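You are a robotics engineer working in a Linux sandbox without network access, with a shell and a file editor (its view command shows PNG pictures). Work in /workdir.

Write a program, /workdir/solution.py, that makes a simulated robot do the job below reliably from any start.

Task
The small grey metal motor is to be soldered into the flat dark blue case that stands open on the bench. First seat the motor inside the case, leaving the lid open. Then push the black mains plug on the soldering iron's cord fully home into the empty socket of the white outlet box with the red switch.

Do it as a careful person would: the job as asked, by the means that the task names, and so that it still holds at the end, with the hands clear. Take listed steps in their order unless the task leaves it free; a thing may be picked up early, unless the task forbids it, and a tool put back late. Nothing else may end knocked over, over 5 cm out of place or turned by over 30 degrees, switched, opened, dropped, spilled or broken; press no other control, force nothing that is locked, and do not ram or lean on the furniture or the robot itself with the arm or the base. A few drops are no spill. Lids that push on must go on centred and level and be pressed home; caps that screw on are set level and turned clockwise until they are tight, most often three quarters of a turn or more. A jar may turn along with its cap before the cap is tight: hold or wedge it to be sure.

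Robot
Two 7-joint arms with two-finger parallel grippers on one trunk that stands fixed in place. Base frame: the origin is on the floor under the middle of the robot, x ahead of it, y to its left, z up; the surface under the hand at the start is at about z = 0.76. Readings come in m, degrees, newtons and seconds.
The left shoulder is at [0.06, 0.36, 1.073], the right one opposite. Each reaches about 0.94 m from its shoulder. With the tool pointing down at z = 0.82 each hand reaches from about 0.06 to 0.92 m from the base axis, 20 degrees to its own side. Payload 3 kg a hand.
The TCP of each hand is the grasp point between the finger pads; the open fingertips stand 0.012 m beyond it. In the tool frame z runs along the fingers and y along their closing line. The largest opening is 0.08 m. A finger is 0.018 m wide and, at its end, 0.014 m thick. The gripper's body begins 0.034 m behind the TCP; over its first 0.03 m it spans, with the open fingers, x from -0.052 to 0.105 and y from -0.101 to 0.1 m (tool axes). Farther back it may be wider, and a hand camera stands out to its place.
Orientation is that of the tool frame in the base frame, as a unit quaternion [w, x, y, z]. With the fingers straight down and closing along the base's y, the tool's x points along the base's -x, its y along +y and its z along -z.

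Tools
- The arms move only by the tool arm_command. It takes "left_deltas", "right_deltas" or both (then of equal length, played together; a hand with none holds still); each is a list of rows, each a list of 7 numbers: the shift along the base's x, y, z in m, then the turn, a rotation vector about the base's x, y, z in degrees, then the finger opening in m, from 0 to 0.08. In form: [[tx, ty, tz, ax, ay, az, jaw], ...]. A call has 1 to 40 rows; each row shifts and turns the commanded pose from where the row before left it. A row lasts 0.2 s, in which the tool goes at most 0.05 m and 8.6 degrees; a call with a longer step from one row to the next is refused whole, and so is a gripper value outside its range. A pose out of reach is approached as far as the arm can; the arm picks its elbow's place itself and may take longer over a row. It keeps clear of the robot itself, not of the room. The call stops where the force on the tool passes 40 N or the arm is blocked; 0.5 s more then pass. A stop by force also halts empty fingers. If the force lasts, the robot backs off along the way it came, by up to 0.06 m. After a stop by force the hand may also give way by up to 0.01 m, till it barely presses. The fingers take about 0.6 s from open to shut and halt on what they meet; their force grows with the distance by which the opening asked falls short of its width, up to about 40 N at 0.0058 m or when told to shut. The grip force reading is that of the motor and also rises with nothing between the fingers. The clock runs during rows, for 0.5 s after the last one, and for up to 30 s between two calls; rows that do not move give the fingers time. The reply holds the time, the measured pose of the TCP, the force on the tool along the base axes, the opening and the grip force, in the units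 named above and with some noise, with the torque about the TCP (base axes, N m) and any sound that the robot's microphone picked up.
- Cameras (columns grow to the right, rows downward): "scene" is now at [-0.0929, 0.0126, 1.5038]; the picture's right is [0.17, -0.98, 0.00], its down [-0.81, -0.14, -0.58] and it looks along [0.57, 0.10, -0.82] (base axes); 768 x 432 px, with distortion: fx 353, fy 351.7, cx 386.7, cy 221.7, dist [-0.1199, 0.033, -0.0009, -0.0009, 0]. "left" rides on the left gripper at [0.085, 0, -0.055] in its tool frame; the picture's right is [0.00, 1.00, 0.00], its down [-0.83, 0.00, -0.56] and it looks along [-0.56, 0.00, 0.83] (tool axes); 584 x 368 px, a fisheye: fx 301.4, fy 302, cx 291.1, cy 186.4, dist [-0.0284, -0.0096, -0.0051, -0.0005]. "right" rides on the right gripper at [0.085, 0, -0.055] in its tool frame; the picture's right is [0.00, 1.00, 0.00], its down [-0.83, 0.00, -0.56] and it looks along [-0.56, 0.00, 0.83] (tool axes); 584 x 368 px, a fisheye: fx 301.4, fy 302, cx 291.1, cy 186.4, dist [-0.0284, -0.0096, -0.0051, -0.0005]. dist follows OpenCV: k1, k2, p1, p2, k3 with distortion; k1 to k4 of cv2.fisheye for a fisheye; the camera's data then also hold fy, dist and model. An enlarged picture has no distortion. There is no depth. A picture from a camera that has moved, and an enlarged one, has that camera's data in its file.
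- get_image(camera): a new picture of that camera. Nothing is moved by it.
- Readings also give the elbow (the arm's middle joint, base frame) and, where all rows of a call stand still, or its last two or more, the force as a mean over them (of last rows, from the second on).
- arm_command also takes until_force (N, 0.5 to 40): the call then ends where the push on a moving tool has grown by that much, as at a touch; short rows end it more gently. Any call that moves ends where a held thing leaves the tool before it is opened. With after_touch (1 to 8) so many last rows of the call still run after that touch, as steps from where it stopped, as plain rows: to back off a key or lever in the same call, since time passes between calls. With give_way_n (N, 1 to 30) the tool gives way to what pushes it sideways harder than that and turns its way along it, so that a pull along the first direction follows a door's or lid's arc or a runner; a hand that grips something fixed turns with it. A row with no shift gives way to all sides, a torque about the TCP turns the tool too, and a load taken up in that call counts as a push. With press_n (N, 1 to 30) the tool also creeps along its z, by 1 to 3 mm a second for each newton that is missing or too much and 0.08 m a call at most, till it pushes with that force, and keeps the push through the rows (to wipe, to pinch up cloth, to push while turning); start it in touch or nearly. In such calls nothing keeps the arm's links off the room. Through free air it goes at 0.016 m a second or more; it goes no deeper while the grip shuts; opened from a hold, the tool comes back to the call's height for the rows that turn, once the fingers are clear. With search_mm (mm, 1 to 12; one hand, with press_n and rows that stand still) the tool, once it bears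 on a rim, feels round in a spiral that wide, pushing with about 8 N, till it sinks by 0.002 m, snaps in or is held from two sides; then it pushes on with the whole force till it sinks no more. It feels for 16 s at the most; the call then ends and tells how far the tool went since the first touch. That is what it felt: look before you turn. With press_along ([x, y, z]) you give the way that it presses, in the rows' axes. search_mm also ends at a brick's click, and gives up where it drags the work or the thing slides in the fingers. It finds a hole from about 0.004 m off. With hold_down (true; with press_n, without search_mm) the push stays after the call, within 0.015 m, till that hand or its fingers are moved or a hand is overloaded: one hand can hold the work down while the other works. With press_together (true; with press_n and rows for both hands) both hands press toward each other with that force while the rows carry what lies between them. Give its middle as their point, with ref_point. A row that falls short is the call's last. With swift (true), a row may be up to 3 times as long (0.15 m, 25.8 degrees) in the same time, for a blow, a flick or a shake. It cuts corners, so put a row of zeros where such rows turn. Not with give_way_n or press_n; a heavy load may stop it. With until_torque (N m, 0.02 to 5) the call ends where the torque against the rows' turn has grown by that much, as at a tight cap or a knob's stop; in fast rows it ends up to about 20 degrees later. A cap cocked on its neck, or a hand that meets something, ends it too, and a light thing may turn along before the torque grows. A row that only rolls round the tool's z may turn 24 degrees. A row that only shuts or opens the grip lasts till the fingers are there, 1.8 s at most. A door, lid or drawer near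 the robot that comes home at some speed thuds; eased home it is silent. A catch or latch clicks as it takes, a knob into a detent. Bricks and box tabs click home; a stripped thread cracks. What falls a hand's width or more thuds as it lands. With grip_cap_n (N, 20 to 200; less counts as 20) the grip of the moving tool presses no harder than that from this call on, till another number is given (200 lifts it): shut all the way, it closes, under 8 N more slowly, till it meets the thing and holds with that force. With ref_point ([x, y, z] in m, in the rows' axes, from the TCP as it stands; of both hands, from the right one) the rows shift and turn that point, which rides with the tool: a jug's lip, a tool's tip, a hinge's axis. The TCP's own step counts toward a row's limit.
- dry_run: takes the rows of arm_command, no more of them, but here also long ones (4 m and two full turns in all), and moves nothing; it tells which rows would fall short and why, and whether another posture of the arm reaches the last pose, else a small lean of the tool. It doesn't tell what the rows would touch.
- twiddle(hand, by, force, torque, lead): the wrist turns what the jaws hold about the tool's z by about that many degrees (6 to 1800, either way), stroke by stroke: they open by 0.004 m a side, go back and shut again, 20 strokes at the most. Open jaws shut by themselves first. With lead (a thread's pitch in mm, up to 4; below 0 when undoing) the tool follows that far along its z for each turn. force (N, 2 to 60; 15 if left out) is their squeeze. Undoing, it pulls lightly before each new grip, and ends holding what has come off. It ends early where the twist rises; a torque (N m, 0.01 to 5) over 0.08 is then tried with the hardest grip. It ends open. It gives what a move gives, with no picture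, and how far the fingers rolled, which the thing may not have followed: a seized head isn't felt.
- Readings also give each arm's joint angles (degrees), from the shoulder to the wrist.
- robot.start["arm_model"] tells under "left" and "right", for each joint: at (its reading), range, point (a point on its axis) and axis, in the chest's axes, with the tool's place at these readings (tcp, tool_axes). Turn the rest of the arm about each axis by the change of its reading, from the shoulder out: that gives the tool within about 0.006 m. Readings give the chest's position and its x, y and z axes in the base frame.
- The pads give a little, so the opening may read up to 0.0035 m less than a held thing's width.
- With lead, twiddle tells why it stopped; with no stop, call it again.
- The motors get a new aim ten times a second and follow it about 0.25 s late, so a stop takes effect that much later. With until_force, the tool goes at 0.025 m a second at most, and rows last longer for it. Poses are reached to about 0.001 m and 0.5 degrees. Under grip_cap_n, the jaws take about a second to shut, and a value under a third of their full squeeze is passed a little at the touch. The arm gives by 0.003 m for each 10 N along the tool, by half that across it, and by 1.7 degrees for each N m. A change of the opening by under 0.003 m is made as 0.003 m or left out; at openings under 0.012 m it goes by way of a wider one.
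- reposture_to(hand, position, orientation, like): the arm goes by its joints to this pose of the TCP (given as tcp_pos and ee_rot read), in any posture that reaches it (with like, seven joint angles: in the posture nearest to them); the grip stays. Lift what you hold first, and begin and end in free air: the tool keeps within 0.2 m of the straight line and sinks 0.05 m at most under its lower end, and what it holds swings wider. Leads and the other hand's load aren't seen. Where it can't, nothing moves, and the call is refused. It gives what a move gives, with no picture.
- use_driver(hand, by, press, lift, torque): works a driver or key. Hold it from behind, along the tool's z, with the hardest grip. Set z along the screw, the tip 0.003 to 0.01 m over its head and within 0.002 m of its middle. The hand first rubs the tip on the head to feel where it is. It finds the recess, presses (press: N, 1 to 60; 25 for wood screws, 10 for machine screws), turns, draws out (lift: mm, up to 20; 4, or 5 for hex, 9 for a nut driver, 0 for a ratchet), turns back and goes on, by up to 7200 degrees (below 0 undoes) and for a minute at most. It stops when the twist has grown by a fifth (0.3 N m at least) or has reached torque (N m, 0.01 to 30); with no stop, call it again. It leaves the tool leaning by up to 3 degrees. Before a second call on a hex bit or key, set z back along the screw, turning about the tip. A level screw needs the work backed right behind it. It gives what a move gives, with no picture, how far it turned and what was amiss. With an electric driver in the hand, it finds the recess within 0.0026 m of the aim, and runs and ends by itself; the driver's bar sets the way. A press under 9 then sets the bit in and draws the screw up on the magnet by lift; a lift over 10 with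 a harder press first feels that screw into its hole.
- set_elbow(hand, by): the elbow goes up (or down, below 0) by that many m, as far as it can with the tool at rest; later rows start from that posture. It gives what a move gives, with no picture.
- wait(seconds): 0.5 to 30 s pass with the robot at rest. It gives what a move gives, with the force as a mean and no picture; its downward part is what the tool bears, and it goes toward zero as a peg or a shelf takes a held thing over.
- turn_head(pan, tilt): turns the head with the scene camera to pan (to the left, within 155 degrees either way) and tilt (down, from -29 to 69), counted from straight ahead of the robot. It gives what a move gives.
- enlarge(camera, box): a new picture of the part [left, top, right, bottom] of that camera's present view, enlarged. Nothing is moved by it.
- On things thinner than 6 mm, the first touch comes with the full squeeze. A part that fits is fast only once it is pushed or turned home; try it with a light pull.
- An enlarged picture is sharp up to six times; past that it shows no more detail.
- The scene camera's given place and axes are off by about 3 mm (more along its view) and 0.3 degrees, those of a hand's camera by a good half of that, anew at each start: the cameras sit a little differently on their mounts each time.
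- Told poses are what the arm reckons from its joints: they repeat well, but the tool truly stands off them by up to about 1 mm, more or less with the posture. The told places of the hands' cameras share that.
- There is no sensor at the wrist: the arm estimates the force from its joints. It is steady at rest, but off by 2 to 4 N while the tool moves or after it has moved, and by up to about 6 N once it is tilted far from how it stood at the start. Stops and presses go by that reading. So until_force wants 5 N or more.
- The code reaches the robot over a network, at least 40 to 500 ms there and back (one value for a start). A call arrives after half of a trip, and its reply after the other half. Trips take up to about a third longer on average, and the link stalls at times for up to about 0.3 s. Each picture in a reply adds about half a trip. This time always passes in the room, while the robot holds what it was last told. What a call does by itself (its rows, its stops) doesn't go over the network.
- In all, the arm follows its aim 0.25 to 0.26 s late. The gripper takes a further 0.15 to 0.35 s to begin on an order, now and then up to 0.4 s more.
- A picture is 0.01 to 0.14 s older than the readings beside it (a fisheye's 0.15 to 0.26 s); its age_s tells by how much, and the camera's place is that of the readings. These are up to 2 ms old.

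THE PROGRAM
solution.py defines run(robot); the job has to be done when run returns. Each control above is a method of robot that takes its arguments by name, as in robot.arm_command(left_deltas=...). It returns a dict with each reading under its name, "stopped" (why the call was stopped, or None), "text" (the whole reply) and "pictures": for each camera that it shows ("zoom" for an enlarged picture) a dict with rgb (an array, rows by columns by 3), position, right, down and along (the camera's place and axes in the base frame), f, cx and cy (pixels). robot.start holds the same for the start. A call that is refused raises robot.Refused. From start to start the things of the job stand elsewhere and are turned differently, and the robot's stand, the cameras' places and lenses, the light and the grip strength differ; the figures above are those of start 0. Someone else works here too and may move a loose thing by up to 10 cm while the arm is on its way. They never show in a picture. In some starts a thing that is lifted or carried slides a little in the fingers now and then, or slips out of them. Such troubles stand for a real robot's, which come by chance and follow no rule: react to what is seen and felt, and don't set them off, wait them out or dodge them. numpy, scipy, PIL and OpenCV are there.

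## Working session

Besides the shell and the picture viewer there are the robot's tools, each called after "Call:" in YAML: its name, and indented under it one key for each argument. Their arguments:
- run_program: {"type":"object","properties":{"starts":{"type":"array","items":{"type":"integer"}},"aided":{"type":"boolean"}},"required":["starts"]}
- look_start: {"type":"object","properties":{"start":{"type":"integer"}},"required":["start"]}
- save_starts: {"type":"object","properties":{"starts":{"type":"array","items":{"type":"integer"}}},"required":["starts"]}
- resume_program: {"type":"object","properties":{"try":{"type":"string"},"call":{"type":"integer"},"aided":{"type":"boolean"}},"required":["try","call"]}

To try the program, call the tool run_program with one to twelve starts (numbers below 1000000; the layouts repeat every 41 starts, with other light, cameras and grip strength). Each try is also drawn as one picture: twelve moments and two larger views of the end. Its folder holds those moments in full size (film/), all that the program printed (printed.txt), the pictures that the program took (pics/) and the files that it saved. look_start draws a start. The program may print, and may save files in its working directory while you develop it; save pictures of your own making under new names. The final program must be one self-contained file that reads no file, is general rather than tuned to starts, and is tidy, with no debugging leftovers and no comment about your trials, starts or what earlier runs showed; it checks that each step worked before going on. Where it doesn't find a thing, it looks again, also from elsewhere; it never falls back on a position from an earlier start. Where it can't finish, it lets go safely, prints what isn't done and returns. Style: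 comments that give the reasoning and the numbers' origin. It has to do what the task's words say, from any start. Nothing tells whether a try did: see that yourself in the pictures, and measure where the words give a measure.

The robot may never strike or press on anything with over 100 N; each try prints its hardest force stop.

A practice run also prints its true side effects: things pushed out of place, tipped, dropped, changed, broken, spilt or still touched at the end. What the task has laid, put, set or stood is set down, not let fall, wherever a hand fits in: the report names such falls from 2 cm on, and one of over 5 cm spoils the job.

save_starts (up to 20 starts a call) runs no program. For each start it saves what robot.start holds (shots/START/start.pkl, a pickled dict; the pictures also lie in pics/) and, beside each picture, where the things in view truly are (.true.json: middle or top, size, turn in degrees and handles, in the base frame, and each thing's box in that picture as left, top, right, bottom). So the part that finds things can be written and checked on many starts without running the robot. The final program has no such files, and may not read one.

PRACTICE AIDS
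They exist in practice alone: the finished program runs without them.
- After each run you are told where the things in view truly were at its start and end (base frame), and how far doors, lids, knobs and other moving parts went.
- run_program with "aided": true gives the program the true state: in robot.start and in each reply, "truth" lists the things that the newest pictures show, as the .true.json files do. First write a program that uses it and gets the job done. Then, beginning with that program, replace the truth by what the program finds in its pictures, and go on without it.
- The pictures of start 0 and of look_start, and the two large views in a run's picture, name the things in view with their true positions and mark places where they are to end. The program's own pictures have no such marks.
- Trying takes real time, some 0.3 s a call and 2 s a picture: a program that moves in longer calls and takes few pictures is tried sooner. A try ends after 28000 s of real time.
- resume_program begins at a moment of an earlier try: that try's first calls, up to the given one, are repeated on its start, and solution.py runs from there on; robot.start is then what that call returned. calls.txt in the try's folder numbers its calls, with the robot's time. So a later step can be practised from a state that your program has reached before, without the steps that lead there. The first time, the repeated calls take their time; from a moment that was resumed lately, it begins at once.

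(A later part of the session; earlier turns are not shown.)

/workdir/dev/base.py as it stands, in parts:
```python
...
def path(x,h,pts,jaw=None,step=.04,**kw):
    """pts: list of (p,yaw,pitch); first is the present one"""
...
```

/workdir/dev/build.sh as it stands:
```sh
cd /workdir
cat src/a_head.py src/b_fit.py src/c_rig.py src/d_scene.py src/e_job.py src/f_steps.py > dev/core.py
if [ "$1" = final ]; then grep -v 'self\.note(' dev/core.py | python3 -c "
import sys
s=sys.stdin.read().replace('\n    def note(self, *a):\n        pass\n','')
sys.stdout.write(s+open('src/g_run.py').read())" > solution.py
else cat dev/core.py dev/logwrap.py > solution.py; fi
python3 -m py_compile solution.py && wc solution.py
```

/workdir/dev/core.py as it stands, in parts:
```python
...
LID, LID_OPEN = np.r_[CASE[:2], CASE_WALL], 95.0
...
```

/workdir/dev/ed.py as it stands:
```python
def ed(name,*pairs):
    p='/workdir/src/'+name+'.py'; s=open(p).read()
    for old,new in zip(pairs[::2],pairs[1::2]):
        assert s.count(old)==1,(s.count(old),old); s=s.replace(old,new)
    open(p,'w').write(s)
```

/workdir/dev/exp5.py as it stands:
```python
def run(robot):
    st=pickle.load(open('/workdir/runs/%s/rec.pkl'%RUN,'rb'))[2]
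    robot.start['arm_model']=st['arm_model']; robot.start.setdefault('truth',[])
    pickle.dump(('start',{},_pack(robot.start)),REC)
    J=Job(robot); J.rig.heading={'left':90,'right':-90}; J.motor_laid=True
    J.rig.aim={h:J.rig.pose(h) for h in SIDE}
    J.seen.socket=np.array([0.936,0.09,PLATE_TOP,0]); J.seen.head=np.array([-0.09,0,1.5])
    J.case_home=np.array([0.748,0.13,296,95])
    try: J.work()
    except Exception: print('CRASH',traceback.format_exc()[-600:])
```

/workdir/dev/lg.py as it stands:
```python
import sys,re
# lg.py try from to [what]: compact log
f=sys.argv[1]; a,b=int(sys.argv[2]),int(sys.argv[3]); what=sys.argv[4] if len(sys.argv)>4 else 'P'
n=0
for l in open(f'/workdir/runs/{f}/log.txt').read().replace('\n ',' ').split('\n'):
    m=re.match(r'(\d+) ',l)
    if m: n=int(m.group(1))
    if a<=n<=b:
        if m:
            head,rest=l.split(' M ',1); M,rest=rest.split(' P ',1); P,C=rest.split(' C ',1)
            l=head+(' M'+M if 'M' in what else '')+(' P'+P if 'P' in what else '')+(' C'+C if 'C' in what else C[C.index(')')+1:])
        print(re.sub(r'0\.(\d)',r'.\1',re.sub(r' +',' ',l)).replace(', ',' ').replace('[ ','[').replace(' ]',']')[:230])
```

```bash
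cd /workdir; sed -n 260,268p runs/039_start239/calls.txt | cut -c1-100; (cat dev/core.py dev/logwrap.py; echo "RUN='039_start239'"; cat dev/exp5.py) > solution.py; cp dev/core.py dev/cores/040.py; python3 dev/lg.py 039_start157 200 280 | cut -c1-170 | grep -v '^#  check' | grep -v 'best_fit [pm]\|ended\|survey\|push' | tail -42
```

```text
260 462.3 s arm_command
261 464.6 s arm_command
262 464.9 s dry_run
263 471.0 s arm_command
264 471.3 s dry_run
265 474.9 s arm_command
266 475.1 s get_image
267 475.5 s get_image
268 475.9 s get_image
200 359.6 l [.922 .0896 .8413] [-.1 45.4 .2] [-1.5 -1.9 1.6] .0334 P([.935 .089 .827] -9.0 0) 87.3 
201 36.8 l [.9223 .0906 .8413] [.4 45.1 .1] [-1.4 -2.8 .8] .0334 P([.935 .09 .827] -9.0 0) 87.3 
209 374.0 l [.9223 .0905 .8177] [0. 44.6 .1] [-.9 -1.8 1.7] .0463 P([.935 .09 .804] -9.0 0) 87.3 
210 376.1 l [.9134 .0937 .9066] [-0. 44.7 0.] [-1.4 -1.8 1.7] .0463 P([.935 .09 .804] -9.0 0) 87.3 
212 381.6 l [.6556 .3011 1.0508] [9.1 -.2 -.1] [.2 -.9 -.7] .0799 P([.935 .09 .804] -9.0 0) 87.3 
214 385.4 r [.656 -.1189 1.05] [-9.3 -.2 -0.] [.5 -.5 .5] .0799 P([.935 .09 .804] -9.0 0) 87.3 
# best_fit case at [.724 .169 28.872] match .78 seen 1.740 n3 err [1.6 2.4] yaw .9 lid 87.2/87.3 1.8s
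226 397.6 r [.3603 -.5599 1.0806] [-1.148e+02 -2.000e+01 -1.000e-01] [1.3 -.7 1.8] .0799 P([.935 .09 .804] -9.0 0) 87.3 
228 401.6 l [.3596 .56 1.08] [114.9 -19.9 -0.] [-.8 -1.4 -.4] .0799 P([.935 .09 .804] -9.0 0) 87.3 
# choose left -1.46 .0 False [101. 0.] aside None .3s
230 409.0 l [.7195 .1942 .8691] [1.01e+02 1.00e-01 1.00e-01] [.1 .1 -.3] .0 P([.935 .09 .804] -9.0 0) 87.3 
231 41.7 l [.7196 .1946 .8633] [1.01e+02 1.00e-01 1.00e-01] [.4 .2 -.9] .0 P([.935 .09 .804] -9.0 0) 87.1 stopped in row 5 (left hand): the force 
232 412.4 l [.7199 .1888 .8914] [10.6 .2 -0.] [0. -.1 -2.8] .0 P([.935 .09 .804] -9.0 0) 87.0 
233 413.7 l [.7199 .1888 .8912] [10.6 .2 -0.] [-.1 -.1 -2.7] .0 P([.935 .09 .804] -9.0 0) 87.0 
234 415.0 l [.7199 .1888 .8912] [10.6 .2 -0.] [0. -.1 -2.7] .013 P([.935 .09 .804] -9.0 0) 87.0 
236 417.6 l [.6557 .3009 1.0497] [9.2 -.1 -.1] [.9 -.5 -1.5] .0799 P([.935 .09 .804] -9.0 0) 87.0 
238 422.1 r [.6561 -.1192 1.0499] [-90. -.1 -.1] [.2 .5 .2] .0799 P([.935 .09 .804] -9.0 0) 87.0 
# best_fit case at [.723 .17 28.939] match .78 seen 1.740 n3 err [1.3 2.6] yaw .9 lid 86.7/87.0 1.8s
250 433.8 l [.3594 .5605 1.081] [1.15e+02 -2.05e+01 -1.00e-01] [.2 -1.9 -.6] .0799 P([.935 .09 .804] -9.0 0) 87.0 
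252 438.3 r [.3601 -.56 1.0804] [-1.149e+02 -1.990e+01 1.000e-01] [1. .3 .7] .0799 P([.935 .09 .804] -9.0 0) 87.0 
# choose left .67 .022 [-79. -20.] [-64. -20.] aside None .4s
254 447.8 l [.6763 .1064 .9108] [2.808e+02 -1.990e+01 -2.000e-01] [1.8 .4 -.8] .0221 P([.935 .09 .804] -9.0 0) 87.0 
255 45.3 l [.6712 .1321 .806] [-79.1 -19.9 .2] [1.3 -.9 -1.4] .0221 P([.935 .09 .804] -9.0 0) 87.0 
# check case match .65 seen .450 shift 1.9 known-err [1.3 2.6] yaw .9 lid 86.7/87.0
257 452.6 l [.669 .144 .7786] [-79.1 -19.9 .2] [1.2 -.5 -.9] .0221 P([.935 .09 .804] -9.0 0) 87.0 
258 453.9 l [.6689 .1437 .7788] [-79.2 -20. -.2] [1.6 -.9 -.9] .0022 P([.935 .09 .804] -9.0 0) 87.0 
259 457.8 l [.7055 .0954 .7791] [-63.3 -2.2 0.] [.7 .2 -1.2] .0022 P([.935 .09 .804] -9.0 0) 87.0 
260 458.9 l [.7058 .0956 .7791] [-63.3 -2.2 0.] [.5 .6 -2.1] .0151 P([.935 .09 .804] -9.0 0) 87.1 
261 461.7 l [.7132 .0675 .9108] [-63.5 -2.1 .1] [.6 .1 -2.] .0151 P([.935 .09 .804] -9.0 0) 87.1 
263 469.0 l [.6556 .3013 1.049] [9.1 .2 -0.] [-.2 -1.2 -1.2] .0799 P([.935 .09 .804] -9.0 0) 87.1 
265 473.5 r [.6561 -.1183 1.0499] [-9.2 -.2 -0.] [.1 -.4 .1] .0799 P([.935 .09 .804] -9.0 0) 87.1 
# best_fit case at [.751 .135 297.058] match .84 seen 1.536 n3 err [1.4 2.3] yaw .1 lid 87.4/87.1 1.8s
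cpu 71
```

Call:
resume_program:
  try: "039_start239"
  call: 265
  aided: true

```text
start 239: the program ran to its end; ended at 690 s after 142 calls; force stops 0; side effects: none; picture: runs/040_start239/film.png
truly, at the start (base frame, m): small motor middle [0.475, 0.347, 0.77], turned -59.0 degrees; flat bit case middle [0.751, 0.132, 0.768], turned -64.0 degrees; soldering iron plug middle [0.644, 0.173, 0.781], turned 26.0 degrees; socket middle [0.935, 0.09, 0.79], turned -90.0 degrees; white solvent dish middle [0.64, -0.24, 0.777], turned -90.0 degrees; steel parts dish middle [0.72, -0.13, 0.77], turned -90.0 degrees; large screwdriver middle [0.76, 0.385, 0.771], turned -15.0 degrees; soldering iron cord middle [0.677, 0.321, 0.767]; bit case lid middle [0.732, 0.171, 0.816], turned to 95.0 degrees (shut 0.0, open 95.0); blue bottle cap middle [0.8, -0.245, 0.871], turned -90.0 degrees; alcohol bottle middle [0.8, -0.245, 0.818], turned -90.0 degrees; spliced stiff wire middle [0.822, -0.144, 0.763], turned -82.0 degrees; nipper handle middle [0.766, 0.39, 0.778], turned to 29.8 degrees (shut 0.0, open 30.0); wire nippers middle [0.758, 0.437, 0.767], turned 5.0 degrees
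truly, at the end (base frame, m): small motor middle [0.787, 0.148, 0.774], turned 115.0 degrees; flat bit case middle [0.747, 0.128, 0.768], turned -64.0 degrees; soldering iron plug middle [0.935, 0.09, 0.804], turned -90.0 degrees; socket middle [0.935, 0.09, 0.79], turned -90.0 degrees; blue bottle cap middle [0.8, -0.245, 0.871], turned -90.0 degrees; bit case lid middle [0.728, 0.167, 0.816], turned to 94.9 degrees (shut 0.0, open 95.0); soldering iron cord middle [0.719, 0.302, 0.775]; steel parts dish middle [0.72, -0.13, 0.77], turned -90.0 degrees; large screwdriver middle [0.76, 0.385, 0.771], turned -15.0 degrees; white solvent dish middle [0.64, -0.24, 0.777], turned -90.0 degrees; nipper handle middle [0.766, 0.39, 0.778], turned to 29.8 degrees (shut 0.0, open 30.0); alcohol bottle middle [0.8, -0.245, 0.818], turned -90.0 degrees; small screwdriver middle [0.783, 0.342, 0.767], turned -18.0 degrees; spliced stiff wire middle [0.822, -0.144, 0.763], turned -82.0 degrees; wire nippers middle [0.758, 0.437, 0.767], turned 5.0 degrees; red test probe middle [0.82, 0.419, 0.77], turned -138.0 degrees
truly, parts that move: bit case lid turns from 0 (shut) to 95 (open) degrees: 95 at the start, 94.7 to 95 on the way, 94.9 at the end; nipper handle turns from 0 (shut) to 30 (open) degrees: 29.8 at the start, 29.8 to 29.8 on the way, 29.8 at the end; tweezer leaf turns from 0 (shut) to 3 (open) degrees: 3.2 at the start, 3.2 to 3.2 on the way, 3.2 at the end; bench outlet switch turns from -12 (shut) to 12 (open) degrees: -12 at the start, -12 to -12 on the way, -12 at the end; cells drawer slides from 0 (shut) to 105 (open) mm: 0 at the start, 0 to 0 on the way, 0 at the end; capacitors drawer slides from 0 (shut) to 105 (open) mm: 0 at the start, 0 to 0 on the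 way, 0 at the end; stand solder reel turns from -720 (shut) to 720 (open) degrees: 0 at the start, 0 to 0 on the way, 0 at the end; sleeves drawer slides from 0 (shut) to 105 (open) mm: 0 at the start, 0 to 0 on the way, 0 at the end
pushed 0.804 True; Done.
```

```bash
cd /workdir; cat runs/0[23]*/log.txt | grep 'best_fit case' | grep -oE 'lid [0-9.]+/[0-9.]+' | tr '/' ' ' | awk '$3>80{d=$2-$3; h[int(d+100.5)-100]++} END{for(k in h) print k,h[k]}' | sort -n | tr '\n' ';'; echo; cat runs/0[23]*/log.txt | grep 'best_fit case' | grep -oE 'lid [0-9.]+/[0-9.]+' | tr '/' ' ' | awk '$3>80 && $3<94.5{print $3}' | sort -u | tr '\n' ' '; ls runs/039_start157; grep -l 'lid was changed' -r runs/*/ --include=*.txt --include=*.json | head
```

```text
-1 47;0 356;1 64;2 49;3 2;
83.9 84.0 87.0 87.1 87.3 87.4 88.8 89.6 91.2 93.4 93.7 94.1 94.3 94.4 calls.txt
film
film.png
log.txt
pics
printed.txt
rec.pkl
solution.py
```

```bash
cd /workdir; cat > /tmp/e.py <<'E'
import sys; sys.path.insert(0,'/workdir/dev')
from ed import ed
ed('f_steps','''        angles = [case[3], *np.linspace(case[3], LID_OPEN, 7), LID_OPEN - 10]
''','''        first = case[3] - np.interp(case[3], (10, 60), (0, 6))      # 8 mm short of a lid that is up
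        angles = [first, *np.linspace(first, LID_OPEN + 2, 7), LID_OPEN - 10]
''','''(seen.case[3] > LID_OPEN - 6,''','''(seen.case[3] > LID_OPEN - 3,''')
E
python3 /tmp/e.py; bash dev/build.sh; awk 'length>120' src/*.py; (cat dev/core.py dev/logwrap.py; echo "RUN='039_start157'"; cat dev/exp5.py) > solution.py; cp dev/core.py dev/cores/041.py; python3 dev/lg.py 039_start157 100 200 | cut -c1-150 | grep -v '^#  check' | grep -v 'best_fit [pm]\|ended\|survey\|push' | grep -v ' r \[' | head -40
```

```text
  1897  12333 101755 solution.py
101 169.5 l [.6326 .2186 .878] [1.083e+02 -3.010e+01 1.000e-01] [-1.1 -1.1 .7] .0559 P([.65 .186 .781] 18.0 1) 95.0 
102 171.2 l [.647 .1984 .8213] [1.083e+02 -3.000e+01 1.000e-01] [-1.2 -.4 -.2] .0559 P([.65 .186 .781] 18.0 1) 95.0 
# check plug match .54 seen .174 shift 1.4 known-err [1.0 1.3 .4] yaw .5 tilt -1,1/1
# check case match .75 seen .288 shift 4.3 known-err [1.7 1.9] yaw .1 lid 94.8/95.0
104 173.5 l [.6507 .1867 .7955] [108.8 -29.9 .2] [-.1 -.1 1.2] .0559 P([.65 .186 .781] 18.0 1) 95.0 
105 174.8 l [.6506 .1869 .7956] [108.8 -29.9 .2] [.2 -.3 1.1] .0341 P([.65 .186 .782] 18.0 1) 95.0 
106 176.7 l [.6323 .2186 .8773] [108.4 -30. -0.] [.6 -.4 -1.9] .0341 P([.632 .218 .863] 18.0 1) 95.0 
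# choose left -3.92 .0 False [108. -30.] aside None .1s
108 182.8 l [.6028 .2478 .8191] [108.8 -29.8 -.2] [-1.9 -1. .4] .0341 P([.602 .248 .805] 18.0 1) 93.4 
109 185.2 l [.603 .2476 .7958] [108.7 -29.8 -.3] [-.1 -.6 1.] .0341 P([.602 .248 .782] 18.0 1) 3.9 stopped in row 9 (left hand): the force 
110 186.5 l [.603 .2476 .7957] [108.8 -29.8 -.2] [-.1 -.5 .3] .047 P([.606 .243 .781] 2.0 7) 15.5 
111 188.8 l [.6023 .2478 .9099] [108.8 -29.8 -.2] [-.9 -.8 -1.] .047 P([.606 .243 .781] 2.0 7) 15.5 
113 192.4 l [.6564 .3019 1.0498] [89.8 -.1 .2] [.1 -.5 -.9] .0799 P([.606 .243 .781] 2.0 7) 15.5 
# best_fit case at [.729 .145 288.291] match .98 seen 1.152 n3 err [1.2 1.9] yaw .3 lid 14.6/15.5 1.8s
124 207.2 l [.3607 .5599 1.0809] [1.147e+02 -2.020e+01 -1.000e-01] [-1.2 -1.3 -.8] .0799 P([.606 .243 .781] 2.0 7) 15.5 
# choose left -.68 .0 False [-72. 0.] aside None .6s
128 222.2 l [.7089 .0714 .797] [288.5 -30. -0.] [2. .2 -2.1] .0 P([.606 .243 .781] 2.0 7) 15.5 
129 223.1 l [.7088 .0712 .7974] [-71.5 -29.9 .1] [2. .4 -1.7] .0 P([.606 .243 .781] 2.0 7) 15.5 
130 232.6 l [.6847 .1468 .8495] [-72. -2.6 -.1] [-1. -.2 -2.1] .0 P([.606 .245 .781] 15.0 0) 15.4 
131 235.4 l [.6778 .167 .8526] [-72. -.2 0.] [.1 -.7 -1.6] .0 P([.606 .245 .781] 15.0 0) 15.4 
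132 237.3 l [.6833 .15 .8904] [-71.4 -.1 -.1] [.9 .6 -2.2] .0 P([.606 .245 .781] 15.0 0) 15.4 
133 238.7 l [.6833 .15 .8905] [-71.5 -.1 -.1] [1. .5 -2.] .0 P([.606 .245 .781] 15.0 0) 15.4 
134 24.0 l [.6833 .15 .8905] [-71.5 -.1 -.1] [1. .4 -2.] .013 P([.606 .245 .781] 15.0 0) 15.4 
136 246.5 l [.6568 .3017 1.051] [89.8 0. -.2] [1.5 -.2 -1.7] .0799 P([.606 .245 .781] 15.0 0) 15.4 
# best_fit case at [.726 .16 28.82] match .97 seen 1.158 n3 err [1.9 1.9] yaw -.2 lid 13.9/15.4 1.8s
147 261.3 l [.3597 .5593 1.0795] [115. -19.8 .2] [.6 -.7 -.9] .0799 P([.606 .245 .781] 15.0 0) 15.4 
# choose left -.90 .0 False [281. 0.] aside None .6s
151 275.8 l [.7394 .0994 .7971] [2.809e+02 -3.000e+01 1.000e-01] [1.1 .3 -1.1] .0 P([.606 .245 .781] 15.0 0) 15.4 
152 284.5 l [.7237 .1721 .8483] [28.8 -3.4 -0.] [.9 -.6 -2.] .0 P([.603 .262 .776] 11.0 49) 7.8 
153 286.8 l [.7188 .194 .8516] [2.809e+02 -3.000e-01 -2.000e-01] [.6 -.3 -.7] .0 P([.602 .262 .775] 11.0 50) 87.6 
154 288.9 l [.7219 .1792 .8917] [2.809e+02 2.000e-01 3.000e-01] [.6 .6 -1.9] .0 P([.602 .262 .775] 12.0 50) 87.4 
155 29.2 l [.7219 .1792 .8917] [2.809e+02 2.000e-01 1.000e-01] [.6 .7 -1.9] .0 P([.602 .262 .775] 12.0 50) 87.4 
156 291.5 l [.7219 .1792 .8917] [2.809e+02 2.000e-01 1.000e-01] [.6 .7 -1.9] .013 P([.602 .262 .775] 12.0 50) 87.4 
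158 298.9 l [.6581 .3027 1.0489] [4.498e+02 -2.000e-01 -.000e+00] [.6 -.2 -1.2] .0799 P([.602 .262 .775] 12.0 50) 87.4 
# best_fit case at [.723 .169 28.405] match .76 seen 1.752 n3 err [1.2 2.4] yaw .4 lid 88.3/87.4 1.9s
177 323.4 l [.3596 .5605 1.0793] [1.149e+02 -1.970e+01 1.000e-01] [-.4 -.8 -1.5] .0799 P([.602 .262 .775] 12.0 50) 87.4 
# choose left .67 .05 [102. -1.] [0. 49.] aside None .6s
179 328.6 l [.6023 .2649 .9102] [102.3 -1.1 -0.] [1.9 -.2 -.8] .0799 P([.602 .262 .775] 12.0 50) 87.4 
# check plug match .98 seen .146 shift 1.6 known-err [.2 1.3 -.2] yaw .2 tilt -0,-50/50
# choose left .55 .05 [102. -1.] [0. 49.] aside None .5s
```

Call:
resume_program:
  try: "039_start157"
  call: 214
  aided: true

```text
start 157: the program ran to its end; ended at 578 s after 125 calls; force stops 0; side effects: none; picture: runs/041_start157/film.png
truly, at the start (base frame, m): small motor middle [0.475, 0.347, 0.77], turned -59.0 degrees; flat bit case middle [0.751, 0.132, 0.768], turned -64.0 degrees; soldering iron plug middle [0.644, 0.173, 0.781], turned 26.0 degrees; socket middle [0.935, 0.09, 0.79], turned -90.0 degrees; blue bottle cap middle [0.8, -0.245, 0.871], turned -90.0 degrees; white solvent dish middle [0.64, -0.24, 0.777], turned -90.0 degrees; steel parts dish middle [0.72, -0.13, 0.77], turned -90.0 degrees; alcohol bottle middle [0.8, -0.245, 0.818], turned -90.0 degrees; spliced stiff wire middle [0.822, -0.144, 0.763], turned -82.0 degrees; soldering iron cord middle [0.677, 0.321, 0.767]; large screwdriver middle [0.76, 0.385, 0.771], turned -15.0 degrees; bit case lid middle [0.732, 0.171, 0.816], turned to 95.0 degrees (shut 0.0, open 95.0); test lamp middle [0.89, -0.095, 0.784], turned -85.0 degrees
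truly, at the end (base frame, m): small motor middle [0.752, 0.125, 0.775], turned -66.0 degrees; flat bit case middle [0.747, 0.129, 0.768], turned -64.0 degrees; soldering iron plug middle [0.935, 0.09, 0.804], turned -90.0 degrees; socket middle [0.935, 0.09, 0.79], turned -90.0 degrees; blue bottle cap middle [0.8, -0.245, 0.871], turned -90.0 degrees; bit case lid middle [0.728, 0.169, 0.816], turned to 95.0 degrees (shut 0.0, open 95.0); soldering iron cord middle [0.708, 0.309, 0.769]; steel parts dish middle [0.72, -0.13, 0.77], turned -90.0 degrees; large screwdriver middle [0.76, 0.385, 0.771], turned -15.0 degrees; white solvent dish middle [0.64, -0.24, 0.777], turned -90.0 degrees; nipper handle middle [0.766, 0.39, 0.778], turned to 29.8 degrees (shut 0.0, open 30.0); alcohol bottle middle [0.8, -0.245, 0.818], turned -90.0 degrees; small screwdriver middle [0.783, 0.342, 0.767], turned -18.0 degrees; spliced stiff wire middle [0.822, -0.144, 0.763], turned -82.0 degrees; wire nippers middle [0.758, 0.437, 0.767], turned 5.0 degrees; red test probe middle [0.82, 0.419, 0.77], turned -138.0 degrees
truly, parts that move: bit case lid turns from 0 (shut) to 95 (open) degrees: 95 at the start, 15.4 to 95 on the way, 95 at the end; iron temperature wheel turns from -125 (shut) to 125 (open) degrees: 25 at the start, 25 to 25 on the way, 25 at the end; nipper handle turns from 0 (shut) to 30 (open) degrees: 29.8 at the start, 29.8 to 29.8 on the way, 29.8 at the end; tweezer leaf turns from 0 (shut) to 3 (open) degrees: 3.2 at the start, 3.2 to 3.2 on the way, 3.2 at the end; bench outlet switch turns from -12 (shut) to 12 (open) degrees: -12 at the start, -12 to -12 on the way, -12 at the end; stand solder reel turns from -720 (shut) to 720 (open) degrees: 0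 at the start, 0 to 0 on the way, 0 at the end; cells drawer slides from 0 (shut) to 105 (open) mm: 0 at the start, 0 to 0 on the way, 0 at the end; capacitors drawer slides from 0 (shut) to 105 (open) mm: 0 at the start, 0 to 0 on the way, 0 at the end
pushed 0.804 True; Done.
```

```bash
cd /workdir; bash dev/build.sh final; cp solution.py dev/final_042.py; cp dev/core.py dev/cores/042.py; awk 'length>120' solution.py; grep -nE 'note|truth|pickle|open\(|time\.|TODO|debug' solution.py; python3 -m pyflakes solution.py 2>&1 | head; tail -8 solution.py
```

```text
 1813 11968 96596 solution.py
python3.13: No module named pyflakes
        else:
            with contextlib.suppress(Setback):
                self.let_go()
        print("Not done, as last seen: " + "; ".join(left.values()) if left else "Done.")


def run(robot):
    Job(robot).work()
```

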